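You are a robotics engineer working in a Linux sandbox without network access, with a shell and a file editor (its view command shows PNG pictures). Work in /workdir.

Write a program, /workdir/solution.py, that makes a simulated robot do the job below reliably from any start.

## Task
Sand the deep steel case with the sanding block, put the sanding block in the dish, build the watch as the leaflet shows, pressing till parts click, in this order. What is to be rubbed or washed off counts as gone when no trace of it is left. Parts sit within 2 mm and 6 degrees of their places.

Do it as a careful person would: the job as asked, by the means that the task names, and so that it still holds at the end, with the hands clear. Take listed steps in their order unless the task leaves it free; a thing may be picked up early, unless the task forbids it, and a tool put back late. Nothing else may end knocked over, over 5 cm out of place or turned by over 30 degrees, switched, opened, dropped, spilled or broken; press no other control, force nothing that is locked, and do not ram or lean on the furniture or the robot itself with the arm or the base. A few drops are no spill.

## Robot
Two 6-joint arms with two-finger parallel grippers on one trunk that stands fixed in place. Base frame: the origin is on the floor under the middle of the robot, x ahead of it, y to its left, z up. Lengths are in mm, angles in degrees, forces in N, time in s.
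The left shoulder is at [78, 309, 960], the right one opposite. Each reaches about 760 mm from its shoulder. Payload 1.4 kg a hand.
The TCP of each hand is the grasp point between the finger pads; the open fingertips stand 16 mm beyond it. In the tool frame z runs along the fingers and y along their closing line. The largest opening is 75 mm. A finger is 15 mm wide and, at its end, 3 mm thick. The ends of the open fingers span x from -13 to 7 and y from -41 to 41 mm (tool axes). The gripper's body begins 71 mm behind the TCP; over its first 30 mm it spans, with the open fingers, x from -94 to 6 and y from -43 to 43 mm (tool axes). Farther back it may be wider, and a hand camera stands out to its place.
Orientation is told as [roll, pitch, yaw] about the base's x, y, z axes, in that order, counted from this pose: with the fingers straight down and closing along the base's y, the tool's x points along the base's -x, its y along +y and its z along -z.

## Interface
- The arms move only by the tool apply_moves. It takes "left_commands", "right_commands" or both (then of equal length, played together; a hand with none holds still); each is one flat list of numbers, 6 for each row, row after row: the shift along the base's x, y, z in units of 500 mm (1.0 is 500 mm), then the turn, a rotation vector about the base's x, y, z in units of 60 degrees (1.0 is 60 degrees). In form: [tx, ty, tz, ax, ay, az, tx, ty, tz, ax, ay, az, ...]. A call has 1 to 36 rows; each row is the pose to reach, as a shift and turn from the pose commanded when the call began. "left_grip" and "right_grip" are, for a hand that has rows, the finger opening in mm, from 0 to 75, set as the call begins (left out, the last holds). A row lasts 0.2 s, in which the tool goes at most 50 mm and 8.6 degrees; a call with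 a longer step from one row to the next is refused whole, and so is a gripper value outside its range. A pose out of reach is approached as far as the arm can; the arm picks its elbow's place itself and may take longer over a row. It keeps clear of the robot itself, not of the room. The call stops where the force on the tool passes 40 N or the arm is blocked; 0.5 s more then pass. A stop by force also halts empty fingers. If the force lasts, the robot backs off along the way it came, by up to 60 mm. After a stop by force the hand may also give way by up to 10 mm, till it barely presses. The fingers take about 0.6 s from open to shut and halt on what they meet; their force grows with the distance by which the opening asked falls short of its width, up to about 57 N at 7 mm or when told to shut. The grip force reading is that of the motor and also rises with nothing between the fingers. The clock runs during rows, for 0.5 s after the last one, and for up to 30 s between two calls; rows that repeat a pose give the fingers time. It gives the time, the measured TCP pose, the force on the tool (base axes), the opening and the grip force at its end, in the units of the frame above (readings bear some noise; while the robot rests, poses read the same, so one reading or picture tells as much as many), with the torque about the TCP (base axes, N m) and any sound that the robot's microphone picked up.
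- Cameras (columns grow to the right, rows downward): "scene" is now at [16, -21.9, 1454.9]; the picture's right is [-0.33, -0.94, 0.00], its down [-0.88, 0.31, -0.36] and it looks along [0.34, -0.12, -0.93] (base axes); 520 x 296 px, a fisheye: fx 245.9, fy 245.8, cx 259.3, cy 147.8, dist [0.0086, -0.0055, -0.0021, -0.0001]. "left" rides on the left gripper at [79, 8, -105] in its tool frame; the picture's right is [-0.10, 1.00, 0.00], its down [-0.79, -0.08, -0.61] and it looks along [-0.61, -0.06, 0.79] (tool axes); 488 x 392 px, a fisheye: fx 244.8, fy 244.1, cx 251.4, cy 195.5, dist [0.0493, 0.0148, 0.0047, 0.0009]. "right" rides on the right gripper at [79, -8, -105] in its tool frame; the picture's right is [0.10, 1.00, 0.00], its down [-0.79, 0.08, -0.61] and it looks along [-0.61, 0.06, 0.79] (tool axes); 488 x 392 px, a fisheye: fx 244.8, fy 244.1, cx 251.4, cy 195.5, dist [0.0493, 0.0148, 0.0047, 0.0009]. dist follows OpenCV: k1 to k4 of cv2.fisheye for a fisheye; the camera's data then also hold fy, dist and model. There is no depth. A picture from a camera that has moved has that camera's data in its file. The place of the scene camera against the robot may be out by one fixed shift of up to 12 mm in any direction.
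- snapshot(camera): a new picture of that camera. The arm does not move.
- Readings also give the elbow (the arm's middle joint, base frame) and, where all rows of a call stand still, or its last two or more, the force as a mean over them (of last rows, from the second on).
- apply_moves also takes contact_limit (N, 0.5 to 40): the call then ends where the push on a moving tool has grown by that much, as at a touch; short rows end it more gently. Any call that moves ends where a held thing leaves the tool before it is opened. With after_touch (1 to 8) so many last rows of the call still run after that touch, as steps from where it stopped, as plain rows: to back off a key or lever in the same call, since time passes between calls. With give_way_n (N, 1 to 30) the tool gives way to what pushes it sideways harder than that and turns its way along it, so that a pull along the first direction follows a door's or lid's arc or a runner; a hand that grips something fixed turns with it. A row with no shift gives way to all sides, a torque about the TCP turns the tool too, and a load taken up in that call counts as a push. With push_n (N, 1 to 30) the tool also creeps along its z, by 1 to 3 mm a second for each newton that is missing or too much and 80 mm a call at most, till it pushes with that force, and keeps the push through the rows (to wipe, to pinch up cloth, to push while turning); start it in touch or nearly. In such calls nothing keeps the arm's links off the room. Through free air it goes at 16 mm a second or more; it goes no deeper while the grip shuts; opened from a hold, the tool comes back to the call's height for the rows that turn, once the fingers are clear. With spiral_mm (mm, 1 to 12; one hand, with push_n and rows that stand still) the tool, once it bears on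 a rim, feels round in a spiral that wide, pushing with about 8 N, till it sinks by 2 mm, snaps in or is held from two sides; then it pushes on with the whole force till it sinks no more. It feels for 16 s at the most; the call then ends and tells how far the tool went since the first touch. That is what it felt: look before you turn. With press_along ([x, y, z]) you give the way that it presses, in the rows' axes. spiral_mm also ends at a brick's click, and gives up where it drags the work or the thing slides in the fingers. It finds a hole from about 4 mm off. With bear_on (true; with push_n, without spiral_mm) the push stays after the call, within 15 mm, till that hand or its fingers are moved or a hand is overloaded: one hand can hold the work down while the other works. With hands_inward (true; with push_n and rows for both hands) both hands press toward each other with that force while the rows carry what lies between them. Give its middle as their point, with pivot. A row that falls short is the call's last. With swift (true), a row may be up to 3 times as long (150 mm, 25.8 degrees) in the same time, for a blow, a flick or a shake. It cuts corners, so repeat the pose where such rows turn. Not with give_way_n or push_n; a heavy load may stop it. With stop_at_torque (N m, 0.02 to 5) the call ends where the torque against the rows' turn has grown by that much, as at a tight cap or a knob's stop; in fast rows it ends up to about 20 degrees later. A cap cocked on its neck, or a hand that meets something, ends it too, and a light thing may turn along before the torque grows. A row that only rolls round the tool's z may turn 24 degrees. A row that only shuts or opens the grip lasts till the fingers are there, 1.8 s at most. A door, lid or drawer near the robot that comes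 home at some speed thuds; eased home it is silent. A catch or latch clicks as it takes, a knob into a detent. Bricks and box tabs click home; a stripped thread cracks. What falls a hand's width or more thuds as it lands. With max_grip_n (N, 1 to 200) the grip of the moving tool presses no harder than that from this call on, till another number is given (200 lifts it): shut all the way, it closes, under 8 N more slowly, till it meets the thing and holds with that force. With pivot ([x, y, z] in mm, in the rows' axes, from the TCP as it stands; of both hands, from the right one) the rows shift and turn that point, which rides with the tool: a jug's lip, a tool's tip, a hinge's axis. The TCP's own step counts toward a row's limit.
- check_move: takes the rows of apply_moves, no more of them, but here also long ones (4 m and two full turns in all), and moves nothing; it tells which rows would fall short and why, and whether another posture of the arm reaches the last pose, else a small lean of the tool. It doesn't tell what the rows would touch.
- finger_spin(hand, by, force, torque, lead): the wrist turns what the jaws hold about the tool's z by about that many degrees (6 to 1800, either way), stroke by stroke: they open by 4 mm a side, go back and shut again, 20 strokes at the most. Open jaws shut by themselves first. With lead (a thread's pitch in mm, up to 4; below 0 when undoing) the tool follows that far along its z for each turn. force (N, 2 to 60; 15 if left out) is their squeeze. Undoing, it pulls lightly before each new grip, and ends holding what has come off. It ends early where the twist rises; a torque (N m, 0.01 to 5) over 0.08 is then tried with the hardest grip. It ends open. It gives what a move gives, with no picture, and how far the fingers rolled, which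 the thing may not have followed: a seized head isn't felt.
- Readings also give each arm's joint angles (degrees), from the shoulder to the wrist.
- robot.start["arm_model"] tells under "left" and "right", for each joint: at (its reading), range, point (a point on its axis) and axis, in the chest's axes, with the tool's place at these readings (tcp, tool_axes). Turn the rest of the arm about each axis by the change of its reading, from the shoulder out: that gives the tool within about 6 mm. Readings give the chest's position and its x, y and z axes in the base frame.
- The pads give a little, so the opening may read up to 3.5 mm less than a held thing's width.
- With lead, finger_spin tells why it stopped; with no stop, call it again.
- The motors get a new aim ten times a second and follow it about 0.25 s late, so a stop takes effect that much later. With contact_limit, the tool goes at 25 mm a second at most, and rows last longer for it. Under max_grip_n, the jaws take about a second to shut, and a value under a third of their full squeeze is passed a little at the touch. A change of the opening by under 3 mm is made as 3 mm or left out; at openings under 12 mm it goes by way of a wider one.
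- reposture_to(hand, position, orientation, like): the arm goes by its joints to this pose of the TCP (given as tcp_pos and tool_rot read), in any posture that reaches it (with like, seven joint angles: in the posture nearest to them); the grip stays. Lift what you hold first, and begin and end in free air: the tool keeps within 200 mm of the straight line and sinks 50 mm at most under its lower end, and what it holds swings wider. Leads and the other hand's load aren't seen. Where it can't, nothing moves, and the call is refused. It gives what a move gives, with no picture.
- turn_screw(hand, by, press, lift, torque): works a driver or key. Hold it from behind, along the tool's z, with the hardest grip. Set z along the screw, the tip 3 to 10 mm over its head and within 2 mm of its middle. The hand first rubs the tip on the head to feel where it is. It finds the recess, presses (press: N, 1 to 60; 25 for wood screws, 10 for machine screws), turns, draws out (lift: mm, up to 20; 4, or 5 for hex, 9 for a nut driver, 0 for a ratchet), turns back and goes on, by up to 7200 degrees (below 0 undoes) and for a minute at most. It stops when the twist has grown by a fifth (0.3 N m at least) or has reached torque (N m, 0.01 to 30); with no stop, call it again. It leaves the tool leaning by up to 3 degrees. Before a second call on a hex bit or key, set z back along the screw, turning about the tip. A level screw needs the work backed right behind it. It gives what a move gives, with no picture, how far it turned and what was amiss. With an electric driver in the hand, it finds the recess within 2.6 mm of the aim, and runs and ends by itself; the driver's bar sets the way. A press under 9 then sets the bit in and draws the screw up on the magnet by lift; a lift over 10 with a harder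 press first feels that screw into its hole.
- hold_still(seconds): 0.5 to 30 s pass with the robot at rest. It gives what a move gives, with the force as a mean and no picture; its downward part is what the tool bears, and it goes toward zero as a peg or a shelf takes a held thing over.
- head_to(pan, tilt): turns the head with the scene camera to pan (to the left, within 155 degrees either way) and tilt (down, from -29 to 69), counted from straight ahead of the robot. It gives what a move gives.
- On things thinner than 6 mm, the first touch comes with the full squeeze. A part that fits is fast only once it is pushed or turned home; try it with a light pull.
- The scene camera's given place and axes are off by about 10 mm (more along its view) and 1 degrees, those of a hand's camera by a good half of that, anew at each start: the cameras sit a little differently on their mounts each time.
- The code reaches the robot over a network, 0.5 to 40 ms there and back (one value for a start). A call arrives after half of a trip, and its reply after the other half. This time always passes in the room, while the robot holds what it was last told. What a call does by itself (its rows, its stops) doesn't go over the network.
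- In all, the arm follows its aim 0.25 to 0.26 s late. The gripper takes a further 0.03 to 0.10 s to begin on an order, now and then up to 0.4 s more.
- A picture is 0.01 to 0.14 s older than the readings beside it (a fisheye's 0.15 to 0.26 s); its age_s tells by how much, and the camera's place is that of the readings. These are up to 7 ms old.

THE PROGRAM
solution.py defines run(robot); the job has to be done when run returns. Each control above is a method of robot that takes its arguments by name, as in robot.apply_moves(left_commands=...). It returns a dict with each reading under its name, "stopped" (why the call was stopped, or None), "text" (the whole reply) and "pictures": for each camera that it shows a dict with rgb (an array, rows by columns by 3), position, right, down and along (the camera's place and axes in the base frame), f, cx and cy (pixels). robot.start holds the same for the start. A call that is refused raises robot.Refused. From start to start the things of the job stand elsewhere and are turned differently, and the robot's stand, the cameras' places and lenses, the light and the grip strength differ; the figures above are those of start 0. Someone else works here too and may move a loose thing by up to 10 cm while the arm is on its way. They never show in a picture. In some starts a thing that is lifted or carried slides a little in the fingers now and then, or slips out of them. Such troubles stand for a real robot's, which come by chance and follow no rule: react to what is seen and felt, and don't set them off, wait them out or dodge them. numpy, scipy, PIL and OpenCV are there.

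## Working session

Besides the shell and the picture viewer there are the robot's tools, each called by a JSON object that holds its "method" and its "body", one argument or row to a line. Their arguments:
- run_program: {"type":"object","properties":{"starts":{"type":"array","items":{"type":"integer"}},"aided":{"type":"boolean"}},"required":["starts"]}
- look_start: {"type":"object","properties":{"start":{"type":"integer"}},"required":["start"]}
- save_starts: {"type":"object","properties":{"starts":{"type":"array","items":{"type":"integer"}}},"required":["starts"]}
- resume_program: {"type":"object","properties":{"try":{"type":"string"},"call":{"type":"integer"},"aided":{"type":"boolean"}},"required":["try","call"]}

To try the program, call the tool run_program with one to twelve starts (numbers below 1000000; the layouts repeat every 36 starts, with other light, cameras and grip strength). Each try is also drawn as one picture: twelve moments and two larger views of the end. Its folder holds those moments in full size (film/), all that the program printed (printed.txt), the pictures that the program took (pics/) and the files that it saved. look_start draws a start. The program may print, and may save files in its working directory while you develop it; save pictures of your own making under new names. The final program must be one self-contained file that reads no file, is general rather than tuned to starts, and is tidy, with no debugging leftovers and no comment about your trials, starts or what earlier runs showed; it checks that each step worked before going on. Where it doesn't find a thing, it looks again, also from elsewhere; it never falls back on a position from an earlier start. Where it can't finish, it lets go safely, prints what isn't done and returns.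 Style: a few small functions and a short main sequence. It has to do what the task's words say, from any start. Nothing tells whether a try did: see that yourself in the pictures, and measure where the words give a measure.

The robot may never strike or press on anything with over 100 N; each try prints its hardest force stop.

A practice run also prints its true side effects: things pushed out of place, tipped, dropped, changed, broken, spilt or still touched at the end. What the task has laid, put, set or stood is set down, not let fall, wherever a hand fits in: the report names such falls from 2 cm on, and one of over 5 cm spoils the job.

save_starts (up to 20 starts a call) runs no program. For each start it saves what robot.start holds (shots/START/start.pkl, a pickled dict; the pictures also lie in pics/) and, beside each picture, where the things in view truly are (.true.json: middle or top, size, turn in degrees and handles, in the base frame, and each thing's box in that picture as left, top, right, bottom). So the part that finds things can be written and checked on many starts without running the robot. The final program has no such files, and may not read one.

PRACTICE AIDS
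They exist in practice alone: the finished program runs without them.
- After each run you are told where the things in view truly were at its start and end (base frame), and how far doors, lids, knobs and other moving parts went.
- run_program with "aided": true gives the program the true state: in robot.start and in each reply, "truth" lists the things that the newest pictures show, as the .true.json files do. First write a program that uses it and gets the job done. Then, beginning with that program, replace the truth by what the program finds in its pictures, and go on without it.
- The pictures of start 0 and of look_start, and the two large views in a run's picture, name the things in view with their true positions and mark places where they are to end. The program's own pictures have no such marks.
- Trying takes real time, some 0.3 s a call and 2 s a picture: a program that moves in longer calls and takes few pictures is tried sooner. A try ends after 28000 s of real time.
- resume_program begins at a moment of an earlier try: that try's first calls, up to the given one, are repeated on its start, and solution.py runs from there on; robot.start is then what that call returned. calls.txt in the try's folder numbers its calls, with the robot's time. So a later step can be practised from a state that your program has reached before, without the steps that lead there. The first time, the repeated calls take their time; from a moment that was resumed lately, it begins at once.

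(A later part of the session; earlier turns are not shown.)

```bash
cd /workdir && wc -l src/*.py && grep -n "def pinch" -A32 src/70_handle.py && grep -n "def align" -A32 src/70_handle.py && grep -n "def reach_seat" -A32 src/70_handle.py
```

```text
  103 src/10_geometry.py
  119 src/20_shapes.py
  110 src/25_things.py
  169 src/30_view.py
  134 src/35_search.py
  275 src/40_arm.py
  195 src/50_bench.py
  114 src/60_plan.py
  262 src/70_handle.py
  251 src/80_job.py
 1732 total
223:def pinch(bench, part, yaws, angle=0.0):
224-    """Closes the fingers lightly round the top of the case, which centres the part on it, and turns it by an angle."""
225-    arm = reach_seat(bench, part, [at(z=-.5, yaw=yaw) for yaw in yaws], 56, (1.4, 1.4, 2))
226-    arm.grip(0, max_grip_n=8)
227-    if angle:
228-        arm.rise(-2)
229-        twist(bench, arm, angle)
230-    arm.grip(56)
231-    arm.rise(25)
232-
233-
234-def sweep(bench, part, yaws):
235-    """Closes the fingers just over the rim of the case, which pushes in a part that hangs there."""
236-    arm = reach_seat(bench, part, [at(z=RIM - FLOOR, yaw=yaw) for yaw in yaws], 52, (1.2, 1.2, 1.2))
237-    for _ in range(4):
238-        arm.grip(34, max_grip_n=8)
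239-        too_low = arm.width > 38
240-        arm.grip(52)
241-        if not too_low:
242-            break
243-        arm.rise(1)
244-    arm.rise(25)
245-
246-
247-def align(bench, strap):
248-    """Nearly closes the fingers round the far part of a strap, which swings it into line with the lugs."""
249-    arm = reach_seat(bench, strap, side_grips(-.5, strap.centre[0] * np.array([1.3, 1.6])), 40, (.7, 3, 1.8))
250-    arm.grip(22, max_grip_n=8)
251-    arm.grip(34)
252-    arm.rise(25)
253-
254-
255-def spin_dial(bench, angle):
247:def align(bench, strap):
248-    """Nearly closes the fingers round the far part of a strap, which swings it into line with the lugs."""
249-    arm = reach_seat(bench, strap, side_grips(-.5, strap.centre[0] * np.array([1.3, 1.6])), 40, (.7, 3, 1.8))
250-    arm.grip(22, max_grip_n=8)
251-    arm.grip(34)
252-    arm.rise(25)
253-
254-
255-def spin_dial(bench, angle):
256-    """Turns the dial in the case with the fingertips on its face."""
257-    arm = reach_seat(bench, bench.dial, turns(at(z=6.4)), 24, (1.5, 1.5, 1.6), -1)
258-    for force in (6, 6, 6, 3):  # the wrist gives a little each time, till both fingers bear
259-        arm.play([arm.straining(arm.angles, -force * UP, TIP)] * 2, 6)
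260-    twist(bench, arm, angle)
261-    arm.play([arm.read])
262-    arm.rise(25, 6)
188:def reach_seat(bench, part, pads, opening, within, below=0.0):
189-    """Brings empty fingertips to one of these frames on a part's seat; gives the arm."""
190-    poses = np.array([bench.case.pose @ part.seat @ pad @ fingertips(0, lean) for pad in pads for lean in LEANS])
191-    arm, index = cheapest(bench, poses, opening, skip=part)
192-    bench.use(arm)
193-    arm.travel(poses[index], opening)
194-    bench.look(arm)
195-    settle(bench, arm, lambda: poses[index], TIP, within, below)
196-    return arm
197-
198-
199-def press(bench, part, pads, opening):
200-    """Presses a part into its seat, harder and harder; an arm keeps up the hardest push for a moment only."""
201-    arm = reach_seat(bench, part, pads, opening, (1.8, 1.8, 3.5), -.8)
202-    seat = bench.case.pose @ part.seat
203-    touch, point, part.pressed = arm.aim, carry(inv(arm.pose), seat[:3, 3]), True
204-    for force, step, give in ((5, 8, 3.3), (11, 8, 6), (18, 12, 6.5), (26, 20, 6.5), (38, 135, np.inf)):
205-        swift = step > 50
206-        free = arm.play([arm.straining(arm.angles, -force * UP, point, np.inf if swift else 60)] * 2, step, swift=swift)
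207-        if bench.clicks or not free:
208-            break
209-        if carry(inv(seat) @ arm.pose, TIP_CORNERS)[:, 2].min() < pads[0][2, 3] - give:  # the fingers have met nothing
210-            part.pose = None
211-            break
212-    if free:
213-        arm.play([touch], 15)
214-    arm.rise(25)
215-
216-
217-def twist(bench, arm, angle):
218-    """Turns the hand round the case's axis."""
219-    axis = arm.aim @ inv(arm.pose) @ bench.case.pose
220-    arm.play([axis @ at(yaw=share * angle) @ inv(axis) @ arm.aim for share in (.25, .5, .75, 1, 1)])
```

```bash
cd /workdir && cat src/80_job.py
```

```text
# ------------------------------------------------------------------ the job

IN_DISH = turns(at(z=DISH_FLOOR))
FLOOR_MAP = np.dstack([*np.mgrid[-18:18:.5, -18:18:.5], np.full((72, 72), FLOOR)])
QUARTERS = (45, -45, -135, 135)
CROSSWISE = range(-60, -29, 15), range(30, 61, 15)
# The block is tipped, so that the flat of its sole bears on the rim in one quarter: its edges would catch.
ON_RIM = np.array([turns(at(yaw=angle) @ at(20.3, 0, RIM) @ frame(turn([0, 5, 0])) @ at(-4)) for angle in QUARTERS])


def watch_case(bench):
    """Measures how the case is turned in the holder; gives the view."""
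    view = look_at(bench, bench.case.pose[:3, 3], ACROSS_LUGS)
    bench.active.insist(bench.case in view.things, bench.active.pose, "does not make out the case")
    return view


def rust_left(bench):
    """By how many per cent the brownest patch of the case's floor is browner than the floor at large."""
    view = look_at(bench, bench.case.pose[:3, 3], INTO_CASE)
    pixels, eye = view.project(carry(bench.case.pose, FLOOR_MAP)), carry(inv(bench.case.pose), view.pose[:3, 3])
    at_rim = FLOOR_MAP + eye * (RIM - FLOOR) / eye[2]
    shown = view.shows(pixels) & (norm(np.array([FLOOR_MAP, at_rim])[..., :2], axis=3).max(0) < 15)
    bench.active.insist(shown.sum() > 1000, bench.active.pose, "does not see into the case")
    if view.sample(pixels, view.materials["yellow"])[shown].mean() > .7:
        raise Defeat("the case has left its holder")
    brown = np.log(view.sample(pixels).clip(1)) @ (100, 0, -100)
    patches = gaussian_filter(brown * shown, 5)[shown] / gaussian_filter(1.0 * shown, 5)[shown]
    return patches.max() - np.median(patches)


def rub(arm, spot, strokes=40, force=8.0, reach=13.0):
    """Strokes the block along its length about the spot where it lies.

    The soft arm drags it by a sideways force, which is corrected by where each stroke ends.
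    """
    def aim(side):
        push = spot[:3, :3] @ [side * drags[side], across, -force]
        pose = spot @ at(reach * side) @ inv(arm.held)
        return arm.straining(arm.joints(pose), push, carry(arm.held, (-reach * side, 0, 0)), most=60)

    sole, drags, across = arm.held[:3, 3], {1: .35 * force, -1: .35 * force}, 0.0
    on_rim = arm.play([arm.straining(arm.angles, -force * UP, sole)] * 2, 12)
    spot = frame(spot[:3, :3], carry(arm.pose, sole))
    for side in [1, -1] * (strokes // 2):
        if on_rim:
            free = arm.play([aim(side)] * 2, 35)
            x, y, _ = carry(inv(spot) @ arm.pose, sole)
            on_rim = free and abs(x) < 2 * reach and abs(y) < reach
            drags[side] = np.clip(drags[side] + .05 * (reach - side * x), 1, .7 * force)
            across -= .04 * y
    arm.play([arm.read] * 2, 20)
    arm.rise(20)
    arm.insist(on_rim, arm.pose, "lost its way on the rim")


def sand_quarter(bench, quarter):
    """Sands one quarter of the case with a hold that leaves the arm some reach to spare."""
    arm = bench.holding(bench.block)
    if arm and carry(inv(arm.held), TIP)[2] < 4:  # the block has slid so far that the fingers would touch the case
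        lay_down(bench, bench.block)
    farther = at(x=10) @ ON_RIM
    radial = (ON_RIM[quarter, :, :2, 0] @ polar(1, QUARTERS[quarter])) ** 2
    later = [*bench.case.pose @ farther, bench.dish.pose @ IN_DISH]
    arm, place = fetch(bench, bench.block, bench.case, farther[quarter], radial, later)
    place = at(x=-10) @ place @ at(-carry(inv(arm.held), TIP)[0])
    land(bench, arm, bench.case, place, (2.5, 2.5, 4), 1.5)
    rub(arm, bench.case.pose @ place)


def sand(bench):
    """Sands for one more round than it takes till no rust shows, for its last traces are too faint for the camera."""
    clean = 0
    for _ in range(5):
        for quarter in np.repeat(range(len(QUARTERS)), 2):
            persist(sand_quarter, bench, quarter)
        left = persist(rust_left, bench)
        clean += left < 6.5
        if clean == 2:
            return
    if left > 13:
        raise Defeat("the rust does not come off")


def clear_dish(bench):
    """Lays a strap that is in the way on the bare table."""
    if bench.dish.pose is None:
        search(bench, bench.dish)
    for strap in [strap for strap in bench.straps if strap.pose is not None]:
        points = carry(inv(bench.dish.pose) @ strap.pose, strap.edges[:, :3])
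        if bench.holding(strap) or (norm(points[:, :2], axis=1) < 36).any():
            lay_down(bench, strap)


def block_in_dish(bench):
    view = look_at(bench, bench.dish.middle)
    return bench.detect([view], bench.block) and apart(bench.block.pose, bench.dish.pose) < 20


def put_block_away(bench):
    if bench.dish.pose is None:
        search(bench, bench.dish)
    if bench.holding(bench.block) or not block_in_dish(bench):
        arm, place = fetch(bench, bench.block, bench.dish, IN_DISH)
        land(bench, arm, bench.dish, place, 3.5, 4)
        let_go(arm)
        if not block_in_dish(bench):
            raise Trouble("the block is not in the dish")


def lay_on_case(bench, part, places, within, extra=0.0):
    """Lets a part go just over one of these places on the case."""
    arm, place = fetch(bench, part, bench.case, at(z=part.drop) @ places, extra)
    land(bench, arm, bench.case, place, within)
    let_go(arm)
    part.pose, part.pressed = bench.case.pose @ at(z=-part.drop) @ place, False
    bench.look(arm)


def seen_seated(bench, part):
    return any(part in look_at(bench, part.middle, [eye]).things and bench.seated(part, part.pose) for eye in CLOSE_UP)


def drop_in(bench, part, places):
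    """The ring and the dial lie loose on the floor of the case."""
    if not bench.at_seat(part):
        lay_on_case(bench, part, places, (.9, .9, 2.5))
    for yaws in (*CROSSWISE, None):
        if seen_seated(bench, part):
            return
        if yaws and bench.at_seat(part):
            sweep(bench, part, yaws)
    search(bench, part, anew=True)
    raise Trouble(f"the {part.name} is not in its seat")


def fit_ring(bench):
    drop_in(bench, bench.ring, turns(bench.ring.seat))
    bench.fitted(bench.ring)


def fit_dial(bench):
    """Twelve o'clock goes toward the lugs, however the case is turned."""
    dial = bench.dial
    if not bench.holding(dial):
        watch_case(bench)
    drop_in(bench, dial, dial.seat[None])
    for allowed in (3.5, 4, 4.5, 5, 5.5, 5.5, 6):
        watch_case(bench)
        askew = yaw_of(inv(bench.case.pose) @ dial.pose)
        if abs(askew) < allowed:
            return bench.fitted(dial)
        spin_dial(bench, -askew)
    raise Trouble("the dial is askew")


def click_in(bench, part, pad_sets, opening):
    """Presses a part that lies at its seat till it clicks; tells whether it did, else notes where it lies."""
    for pads in pad_sets:
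        if not bench.clicks and bench.at_seat(part):
            press(bench, part, pads, opening)
    if not bench.clicks:
        bench.detect([look_at(bench, bench.case.middle)], part)
        return False
    bench.fitted(part)
    return True


def fit_cover(bench, part, height, opening):
    """The glass and the bezel are not gripped again on the case, which would lift it, but nudged to its middle."""
    if not bench.at_seat(part):
        lay_on_case(bench, part, turns(part.seat), (.8, .8, 1.6))
    if not click_in(bench, part, [turns(at(z=height), 15)], opening):
        for yaws in CROSSWISE:
            if bench.at_seat(part):
                pinch(bench, part, yaws)
        raise Trouble(f"the {part.name} did not click")


def straighten(bench, strap=None):
    """Turns the case by its bezel till its lugs point along the holder's bar, and lines up a strap that lies there."""
    for _ in range(5):
        view = watch_case(bench)
        if strap and bench.at_seat(strap) and not bench.detect([view], strap, anywhere=False):
            search(bench, strap)
        askew = yaw_of(inv(bench.holder.pose) @ bench.case.pose)
        if abs(askew) > 2.5:
            pinch(bench, bench.bezel, range(0, 360, 15), -askew)
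        elif strap and bench.at_seat(strap) and abs(yaw_of(inv(bench.case.pose @ strap.seat) @ strap.pose)) > 1.8:
            align(bench, strap)
        else:
            return


def strap_pads(rise):
    """One fingertip goes on the strap; the other, higher by rise, goes on the glass and keeps the case from tipping."""
    slope = frame(turn([0, np.degrees(np.arcsin(rise / 40.6)), 0]))
    return [at(9, 0, 5.3, swing) @ slope @ at(-20.3, yaw=yaw) for swing in range(-12, 13, 6) for yaw in (90, -90)]


def fit_strap(bench, strap):
    rolls = np.array([0, 7, -7, 14, -14])  # a far strap is reached with a leaning hand
    places = np.array([strap.seat @ frame(turn([roll, 0, 0]), abs(roll) / 6 * UP) for roll in rolls])
    if not bench.clicks and not bench.holding(strap):
        straighten(bench, strap)
    if not bench.clicks and (strap.pressed or not bench.at_seat(strap)):
        lay_on_case(bench, strap, places, (.5, 1, 2), abs(rolls) / 2)
        straighten(bench, strap)
    if not click_in(bench, strap, [strap_pads(11), strap_pads(12.5)], 38):
        raise Trouble(f"the {strap.name} did not click")


def finish(bench, arm):
    """Sets down what the hand still holds, if need be right where it is, and takes the hand away."""
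    try:
        if arm.load:
            persist(lay_down, bench, arm.load, tries=3)
    except Defeat:
        if arm.load:
            arm.play([at(z=TABLE - arm.lowest(arm.pose)) @ arm.aim], 5, contact_limit=10)
            let_go(arm)
    arm.park()


def run(robot):
    bench = Bench(robot)
    steps = [("finding the things", survey),
             ("clearing the dish", clear_dish),
             ("sanding the case", sand),
             ("putting the block in the dish", put_block_away),
             ("fitting the ring", fit_ring),
             ("fitting the dial", fit_dial),
             ("fitting the glass", fit_cover, bench.glass, 5, 8),
             ("fitting the bezel", fit_cover, bench.bezel, 6.8, 39),
             ("fitting the buckle strap", fit_strap, bench.buckle),
             ("fitting the tail strap", fit_strap, bench.tail),
             ("making sure that the block is still in the dish", put_block_away),
             ("squaring the watch in its holder", straighten)]
    for number, (_, step, *arguments) in enumerate(steps):
        try:
            persist(step, bench, *arguments)
        except Defeat as failure:
            print(f"{failure}; not done: {', '.join(name for name, *_ in steps[number:])}")
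            break
    for arm in bench.arms:
        try:
            persist(finish, bench, arm, tries=3)
        except Defeat as failure:
            print(f"{failure}; not done: taking the {arm.side} hand away")
```

```bash
cd /workdir && cat src/70_handle.py | sed -n 1,190p; cat src/60_plan.py
```

```text
# ------------------------------------------------------------------ looking around

OVERVIEW = [(-110, 0, 235), (-85, 70, 235), (-85, -70, 235), (-165, 0, 215), (-130, 105, 215), (-130, -105, 215)]
CLOSE_UP = [(-45, 35, 165), (-45, -35, 165)]
ACROSS_LUGS = [(-85, 0, 135), (-110, 0, 120), (-80, 45, 135), (-80, -45, 135), (-60, 0, 150)]
INTO_CASE = [(x, y, 165) for x in (0, -30) for y in (75, -75)] + [(-65, 0, 165), (-90, 0, 155), (-115, 0, 145)]
SURVEY = {"left": [(40, 130), (-70, 190), (-150, 40)], "right": [(-150, -130), (-130, -300), (0, -220)]}


def look_at(bench, point, eyes=OVERVIEW, arms=None):
    """Takes a picture of a point with a hand's camera at one of these offsets from it, rather an early one."""
    camera = np.array([79, 0, -105])
    poses = np.array([frame(fingertips(yaw, lean)[:3, :3], np.add(point, eye)) @ at(*-camera)
                      for eye in eyes for yaw in range(-105, 106, 15) for lean in LEANS])
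    x, y, z = ((inv(poses) @ [*point, 1])[:, :3] - camera).T
    astray = ((np.degrees(np.arctan2(-x, z)) - 14) / 6) ** 2 + (np.degrees(np.arctan2(y, z)) / 15) ** 2
    order = np.linspace(0, len(eyes) / 2, len(poses))
    arm, index = cheapest(bench, poses, 75, astray + order, arms=arms or bench.loaded)
    bench.use(arm)
    arm.travel(poses[index], None if arm.load else 75)
    return bench.look(arm)


def find_holder(bench, arm):
    """Ties an arm's readings to the holder; gives the view that shows it."""
    middle = (450, 0, TABLE) if bench.holder.pose is None else bench.holder.middle
    for offset in ((0, 0, 0), (90, 0, 0), (20, 90, 0), (20, -90, 0)):
        view = look_at(bench, np.add(middle, offset), arms=[arm])
        if arm.tied:
            return view
    raise Trouble("the holder is not to be seen")


def survey(bench):
    """Looks over the table, with both arms unless one is loaded, and notes where the loose things lie."""
    views = []
    for arm in bench.loaded or bench.arms:
        if not arm.tied:
            views.append(find_holder(bench, arm))
        views += [look_at(bench, carry(bench.holder.pose, (x, y, 0)), arms=[arm]) for x, y in SURVEY[arm.side]]
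    for thing in bench.loose:
        if not bench.holding(thing):
            bench.detect(views, thing)


def search(bench, thing, anew=False):
    """Looks for a thing around its last place, then all over the table."""
    last = bench.holder.middle - (100, 0, 0) if thing.pose is None else thing.middle
    if anew:
        thing.pose = None
    for offset in islice(bench.glances, 5):
        view = look_at(bench, (*last[:2] + offset, TABLE))
        for tray in bench.trays:  # it may have been moved with the tray that it lies on
            if tray is not thing:
                bench.detect([view], tray)
        if bench.detect([view], thing):
            return
    thing.pose = None
    survey(bench)
    if thing.pose is None:
        raise Trouble(f"the {thing.name} is not to be seen")


# ------------------------------------------------------------------ handling

def persist(step, *arguments, tries=12):
    """Repeats a step that runs into trouble."""
    for _ in range(tries):
        try:
            return step(*arguments)
        except (Trouble, ValueError, cv2.error) as trouble:  # the last two: a picture gave nothing to go by
            print(trouble)
    raise Defeat(f"{tries} tries have failed")


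def settle(bench, arm, goal, point, within, below=0.0, aside=0.0):
    """Brings a point of the tool to where goal() wants it, within so far along the holder's axes; gives the last view.

    The way down is first tried out in free air, as it changes how the joints lie in their play.
    """
    def miss():
        return carry(arm.pose, point) - carry(goal(), point)

    def near():
        return norm(miss() @ bench.holder.pose[:3, :3] / within) < 1 + attempt / 6

    arm.arrive(at(*7 * UP + aside / 2) @ goal(), aside)
    bench.look(arm)
    bias = np.zeros(2)
    for attempt in range(10):
        arm.arrive(at(*-bias, -below) @ goal(), aside)
        bias = np.clip(bias + .4 * miss()[:2], -2, 2)
        if near() or attempt % 3 == 2:
            view = bench.look(arm)
            if near():
                return view
    arm.insist(False, goal(), "does not get to its place")


def hover(bench, thing, places, extra, then):
    """Brings the best hand over the thing and makes sure of where it lies; gives the arm and its hold."""
    watcher, searched = None, False
    for attempt in range(6):
        arm, hold, _ = route(bench, thing, places, extra, then)
        there = norm(turn_of(inv(arm.pose) @ thing.pose @ hold)) < 12 and apart(arm.pose, thing.pose @ hold) < 20
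        if arm is not watcher or not there:
            bench.use(arm)
            arm.travel(thing.pose @ hold, thing.opening)
        if arm is watcher and (there or attempt > 2):
            return arm, hold
        watcher = arm
        if not bench.detect([bench.look(arm)], thing) and not searched:
            search(bench, thing)
            watcher, searched = None, True
    raise Trouble(f"the {thing.name} does not stay where it was seen")


def take(bench, thing, places, extra, then):
    """Grips and lifts a thing with a hold that serves for one of the places."""
    if thing.pose is None:
        search(bench, thing)
    try:
        arm, hold = hover(bench, thing, places, extra, then)
    except Trouble:
        search(bench, thing, anew=True)
        raise
    view = settle(bench, arm, lambda: thing.pose @ hold, TIP, (1.8, 1.8, 1.1 + thing.sink / 3))
    if thing in view.things or thing not in bench.straps:  # a strap that a finger has tipped up would be flipped over
        arm.grip(0, thing.sink, max_grip_n=thing.force)
    if abs(arm.width - thing.width) > 3.5:
        arm.shunned.append(arm.pose)
        if arm.width > 1.5:  # opened wider, the fingers might wedge themselves between two things
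            arm.grip(min(arm.width + 8, thing.opening))
        search(bench, thing, anew=True)
        raise Trouble(f"the fingers missed the {thing.name}")
    arm.load, arm.held = thing, inv(arm.pose) @ thing.pose
    arm.held[1, 3] -= carry(arm.held, thing.centre)[1]
    arm.rise(20, 6, thing.aside * thing.pose[:3, 0])
    bench.look(arm)


def land(bench, arm, base, place, within, below=0.0):
    """Lowers the load to a place on the base thing, aiming so far below it."""
    def goal():
        return base.pose @ place @ inv(arm.held)

    arm.travel(goal())
    if base not in bench.look(arm).things and base in bench.loose:
        search(bench, base)
        arm.travel(goal())
        bench.look(arm)
    settle(bench, arm, goal, arm.held[:3, 3], within, below, arm.load.aside * (base.pose @ place)[:3, 0])


def let_go(arm):
    thing, arm.load = arm.load, None
    thing.pose = arm.pose @ arm.held
    arm.grip(thing.opening - 1)
    arm.rise(8, 4)
    arm.rise(17)


def set_aside(bench, arm, spot):
    land(bench, arm, bench.holder, inv(bench.holder.pose) @ spot, 3.5, 4)
    let_go(arm)


def fetch(bench, thing, base, places, extra=0.0, then=()):
    """Gets the thing into a hand that reaches one of the places on the base thing; gives the arm and the place."""
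    for _ in range(4):
        if not bench.holding(thing):
            take(bench, thing, base.pose @ places, extra, then)
        arm, _, goal = route(bench, thing, base.pose @ places, extra)
        if isinstance(goal, int):
            return arm, places[goal]
        set_aside(bench, arm, goal)
    raise Trouble(f"no hand gets the {thing.name} to the {base.name}")


def lay_down(bench, thing):
    """Lays a thing on a free spot of the table."""
    arm, place = fetch(bench, thing, bench.holder, inv(bench.holder.pose) @ free_spots(bench, thing))
    set_aside(bench, arm, bench.holder.pose @ place)


def reach_seat(bench, part, pads, opening, within, below=0.0):
    """Brings empty fingertips to one of these frames on a part's seat; gives the arm."""
    poses = np.array([bench.case.pose @ part.seat @ pad @ fingertips(0, lean) for pad in pads for lean in LEANS])


# ------------------------------------------------------------------ planning

LEANS = (-15, -6, 2, 8, 14, 20, 25, 30, 35, 39)
RELAY = 9  # what it costs to set a thing down and take it anew
SHELF_EDGE, SHELF_TOP = 172, 860  # by its own readings, the robot keeps its hands before or over its shelf


def hand_points(*widths):
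    """Points on the hand that meet the things on the table first, and some in its camera's sight.

    The fingers move between these widths, the widest of which comes first.
    """
    corners = [finger[:4] + share * (finger[4:] - finger[:4]) for width in widths for finger in hand_hulls(width)[0:3:2]
               for share in (0, .1, .2, .35, .55, .8)]
    middles = [(points[:2] + points[2:]) / 2 for points in corners]
    sight, rail = [(75, 0, -80), (70, 0, -60), (62, 0, -40)], [(0, 53, -65), (0, -53, -65)]
    return np.vstack([*corners, *middles, *hand_hulls(widths[0])[1:], sight, rail])


def pose_costs(arm, poses, hand, heights):
    """What speaks against each of these tool poses; infinite where it is out of reach or the hand meets something."""
    def hand_at(tools):
        return np.einsum("nij,pj->npi", tools[:, :3, :3], hand) + tools[:, None, :3, 3]

    flat = poses.reshape(-1, 4, 4)
    costs, angles = np.full(len(flat), np.inf), arm.joints(flat)
    room = arm.chain.room(angles)
    wrist = (flat @ [40, 0, -170, 1])[:, :2]
    near = np.flatnonzero((room > 3) & (norm(wrist - arm.chain.points[0, :2] * [1, -1], axis=1) > 230))
    if len(near):
        flat, (known, unknown) = flat[near], heights
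        room = np.minimum(room[near], 5 + arm.chain.room(arm.joints(at(z=CRUISE - TABLE) @ flat)))
        points, as_read = hand_at(flat), hand_at(arm.chain.forward(angles[near])[0])
        off_shelf = np.maximum(as_read[..., 0] - SHELF_EDGE, as_read[..., 2] - SHELF_TOP).min(1)
        hit, close, doubtful, tall = (
            (layer[cells(points)] + TABLE - points[..., 2]).max(1).clip(0) for layer in
            (known, cv2.dilate(known, np.ones((5, 5))), unknown, np.where(unknown > 26, unknown + 10, -99)))
        lean = -np.degrees(np.arcsin(flat[:, 2, 0]))
        cost = ((lean - 8) / 12) ** 2 + 5 * np.clip(1 - room / 18, 0, 1) ** 2 + .5 * (8 - off_shelf).clip(0)
        cost += .4 * close ** 2 + hit ** 2 + .1 * doubtful
        for pose in arm.shunned:
            cost += 8 * ((norm((flat - pose)[:, :3, 3], axis=1) < 9) & (norm(turn_of(flat @ inv(pose)), axis=1) < 10))
        costs[near] = np.where((room > 0) & (off_shelf > -6) & (hit < 7) & (tall < 3), cost, np.inf)
    return costs.reshape(poses.shape[:-2])


def cheapest(bench, poses, width, extra=0.0, skip=None, arms=None):
    """The arm and the tool pose that serve best; an arm that is at work is liked better."""
    heights = bench.heights(skip)
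    costs = np.array([pose_costs(arm, poses, hand_points(width), heights) + extra + .7 * (arm is not bench.active)
                      for arm in arms or bench.arms])
    arm, index = np.unravel_index(costs.argmin(), costs.shape)
    if costs.min() == np.inf:
        raise Trouble("no arm gets there")
    return (arms or bench.arms)[arm], index


def free_spots(bench, thing):
    """A few poses for each yaw where the thing has room on the bare table before the holder."""
    clear = CELL * cv2.distanceTransform(bench.bare & (bench.heights(thing)[0] == 0), cv2.DIST_L2, 5)
    middles = GRID[::10, ::10].reshape(-1, 2)
    middles = middles[(middles[:, 0] < bench.holder.pose[0, 3] - 50) & (abs(middles[:, 1]) < 260)]
    points, spots, arm = thing.edges[:, :2], [], bench.holding(thing)
    stilts = max(-carry(inv(arm.held), TIP)[2], 0) if arm else 0  # the fingers may reach below it
    for yaw in range(0, 360, 30):
        pose = at(0, 0, TABLE + stilts, yaw) @ at(*-thing.corners.mean(0)[:2])
        room = clear[cells(middles[:, None] + points @ pose[:2, :2].T + pose[:2, 3])].min(1)
        order = np.argsort(norm(middles - [340, 0], axis=1) - 6 * np.minimum(room, 25))
        spots += [at(*middles[k]) @ pose for k in order[room[order] > 14][:25:8]]
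    return np.array(spots)


def route(bench, thing, places, extra=0.0, then=()):
    """The arm, its hold (the tool's pose on the thing) and the index of the place to go for.

    Where no hold serves both ends, a free spot to change the hold at is given instead of the index.
    A hold that also serves for one place of each set in then is liked better.
    """
    def costs(arm, poses, holds):
        return pose_costs(arm, poses[:, None] @ holds, hand, heights)

    def best(goals, toll):
        choices = [(np.inf, None, None, None)]
        for arm, (holds, first) in starts.items():
            total = first + costs(arm, goals, holds) + np.reshape(toll, (-1, 1))
            goal, hold = np.unravel_index(total.argmin(), total.shape)
            choices.append((total.min(), arm, holds[hold], goal))
        return min(choices, key=lambda choice: choice[0])

    hand, heights = hand_points(thing.opening - 1, thing.width + 1), bench.heights(thing)
    every = np.array([grip @ fingertips(0, lean) for grip in thing.grips for lean in LEANS])
    starts = {arm: (inv(arm.held)[None], np.zeros(1)) for arm in bench.arms if arm.load is thing}
    for arm in [] if starts else bench.arms:
        first = costs(arm, thing.pose[None], every)[0] + .7 * (arm is not bench.active)
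        first += np.repeat([norm((grip[:2, 3] - thing.centre[:2]) / (25, 3)) ** 2 + tilt_of(grip) / 3
                            for grip in thing.grips], len(LEANS))
        first += .5 * (norm(turn_of(inv(arm.pose) @ thing.pose @ every), axis=1) > 4)
        first += sum(np.minimum(costs(arm, later, every).min(0) / len(then), RELAY) for later in then)
        if first.min() < np.inf:
            keep = np.argsort(first)[:min(90, np.isfinite(first).sum())]
            starts[arm] = every[keep], first[keep]
    cost, arm, hold, index = best(places, extra)
    spots = free_spots(bench, thing) if cost > RELAY + 3 else []
    if len(spots):
        at_place = {arm: (costs(arm, places, every) + np.reshape(extra, (-1, 1))).min(0) for arm in bench.arms}
        onward = np.min([(costs(arm, spots, every) + at_place[arm]).min(1) for arm in bench.arms], 0)
        relay = best(spots, onward + RELAY)
        if relay[0] < cost:
            return relay[1], relay[2], spots[relay[3]]
    if cost == np.inf:
        raise Trouble(f"no hold on the {thing.name} serves")
    return arm, hold, int(index)
```

```bash
cd /workdir && cat src/10_geometry.py; cat tools/ed.py; cat mk.sh; cat dev/re1.py
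```

```text
"""Sands the watch case, puts the sanding block in the dish and builds the watch."""
from contextlib import suppress
from functools import cached_property
from itertools import cycle, islice
from typing import NamedTuple

import cv2
import numpy as np
from numpy.linalg import inv, norm
from scipy.ndimage import gaussian_filter, gaussian_filter1d
from scipy.optimize import linprog
from scipy.signal import fftconvolve
from scipy.spatial.transform import Rotation

# ------------------------------------------------------------------ frames (4x4; mm and degrees)

UP = np.array([0.0, 0.0, 1.0])
FINGERS_DOWN = np.diag([-1.0, 1.0, -1.0])
TABLE = 740.0  # the level that each arm's readings are tied to when it looks at the holder


class Trouble(Exception):
    """A step did not work this time."""


class Defeat(Exception):
    """A step can't be done."""


def frame(rot=np.eye(3), pos=(0, 0, 0)):
    pose = np.eye(4)
    pose[:3, :3], pose[:3, 3] = rot, pos
    return pose


def turn(vector):
    return Rotation.from_rotvec(vector, degrees=True).as_matrix()


def turn_of(pose):
    return Rotation.from_matrix(pose[..., :3, :3]).as_rotvec(degrees=True)


def at(x=0.0, y=0.0, z=0.0, yaw=0.0):
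    return frame(turn([0, 0, yaw]), (x, y, z))


def turns(place, step=30):
    return np.array([place @ at(yaw=yaw) for yaw in range(0, 360, step)])


def yaw_of(pose):
    """Taken from the y axis, so that a tool's yaw does not depend on its lean."""
    return np.degrees(np.arctan2(-pose[..., 0, 1], pose[..., 1, 1]))


def tilt_of(pose):
    return np.degrees(np.arccos(np.clip(pose[2, 2], -1, 1)))


def levelled(pose, z=None):
    return at(pose[0, 3], pose[1, 3], pose[2, 3] if z is None else z, yaw_of(pose))


def carry(pose, points):
    return np.asarray(points, float) @ pose[:3, :3].T + pose[:3, 3]


def wrap(angle):
    return (angle + 180) % 360 - 180


def apart(a, b):
    """Distance of two frames, seen from above."""
    return norm(a[:2, 3] - b[:2, 3])


def unmoved(a, b):
    return apart(a, b) + 20 * norm(a[:2, 0] - b[:2, 0]) < 7


def between(start, end, share):
    return frame(turn(share * turn_of(end @ inv(start))) @ start[:3, :3],
                 start[:3, 3] + share * (end[:3, 3] - start[:3, 3]))


def polar(radius, angle):
    return radius * np.array([np.cos(np.radians(angle)), np.sin(np.radians(angle))])


def rect(x0, x1, y0, y1):
    return np.array([[x0, y0], [x1, y0], [x1, y1], [x0, y1]], float)


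def rounded(half_x, half_y, radius, steps=5):
    angles = np.radians([90 * (corner + share) for corner in range(4) for share in np.linspace(0, 1, steps)])
    centres = np.repeat([[1, 1], [-1, 1], [-1, -1], [1, -1]], steps, 0) * [half_x - radius, half_y - radius]
    return centres + radius * np.c_[np.cos(angles), np.sin(angles)]


def disc(radius, x=0.0, y=0.0, sides=48):
    angles = np.arange(sides) * 2 * np.pi / sides
    return [x, y] + radius / np.cos(np.pi / sides) * np.c_[np.cos(angles), np.sin(angles)]
import glob as _g
def _file(f,a):
    if '/' in f: return f
    F=[p for p in sorted(_g.glob('/workdir/src/*.py')) if a in open(p).read()]
    G=[p for p in F if p.split('/')[-1].startswith(f)]
    return (G or F or ['/dev/null'])[0]
def sub(f,a,b,n=1):
    f=_file(f,a); s=open(f).read()
    if s.count(a)<1 or (n and s.count(a)!=n): print('FAILED sub',f,repr(a[:70]),s.count(a)); return
    open(f,'w').write(s.replace(a,b))
def cut(f,a,b,new):
    """replace from the start of a up to (not including) b"""
    f=_file(f,a); s=open(f).read()
    if s.count(a)!=1 or (b and b not in s[s.index(a)+1:]): print('FAILED cut',f,repr(a[:70]),s.count(a)); return
    i=s.index(a); j=s.index(b,i+1) if b else len(s); open(f,'w').write(s[:i]+new+s[j:])
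#!/bin/bash
# ./mk.sh            -> clean solution.py
# ./mk.sh a.py b.py  -> src + dev/a.py + harness + dev/b.py ... ("H" stands for the harness)
cd /workdir; cat src/*.py > solution.py
for f in "$@"; do if [ $f = H ]; then cat dev/harness.py; else cat dev/$f; fi >> solution.py; done
python3 -m py_compile solution.py && wc -l solution.py
__name__='x'; exec(open('/workdir/dev/g4.py').read())
def best(b,part,pads,opening):
    poses=np.array([b.case.pose@part.seat@pad@fingertips(0,lean) for pad in pads for lean in LEANS]); H=b.heights(part)
    c=np.array([pose_costs(a,poses,hand_points(opening),H) for a in b.arms])+np.repeat([tilt_of(p)/3 for p in pads],len(LEANS))-min(tilt_of(p)/3 for p in pads)
    a,i=np.unravel_index(c.argmin(),c.shape); return f"{c.min():5.1f}{'lr'[a]} t{tilt_of(pads[i//len(LEANS)]):2.0f} l{LEANS[i%len(LEANS)]:3d}"
seen=set()
for f in sorted(glob.glob('/workdir/runs/0*/states.pkl'))[::-1]:
    run,st=int(f.split('/')[-2][:3]),int(f.split('start')[1].split('/')[0])
    if run<52 or st%36 in seen: continue
    try: b=state_bench(run,st,9)
    except IndexError: continue
    seen.add(st%36); out=[]
    for s in b.straps:
        X=s.centre[0]*np.array([1.3,1.6])
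        new=[at(x,0,2)@frame(turn([r,0,0]))@at(z=-2.5-abs(r)/5,yaw=y) for x in X for r in (0,9,-9,18,-18) for y in (0,180)]
        out+=[best(b,s,side_grips(-.5,X),40),best(b,s,new,40),best(b,s,strap_pads(11),38)]
    print(f'{st%36:2d}',np.round(b.holder.pose[:2,3]),' | '.join(out),'| pinch',best(b,b.bezel,[at(z=-.5,yaw=y) for y in range(0,360,15)],56),*[best(b,b.glass,[at(z=-.5,yaw=y) for y in Y],56) for Y in CROSSWISE])
```

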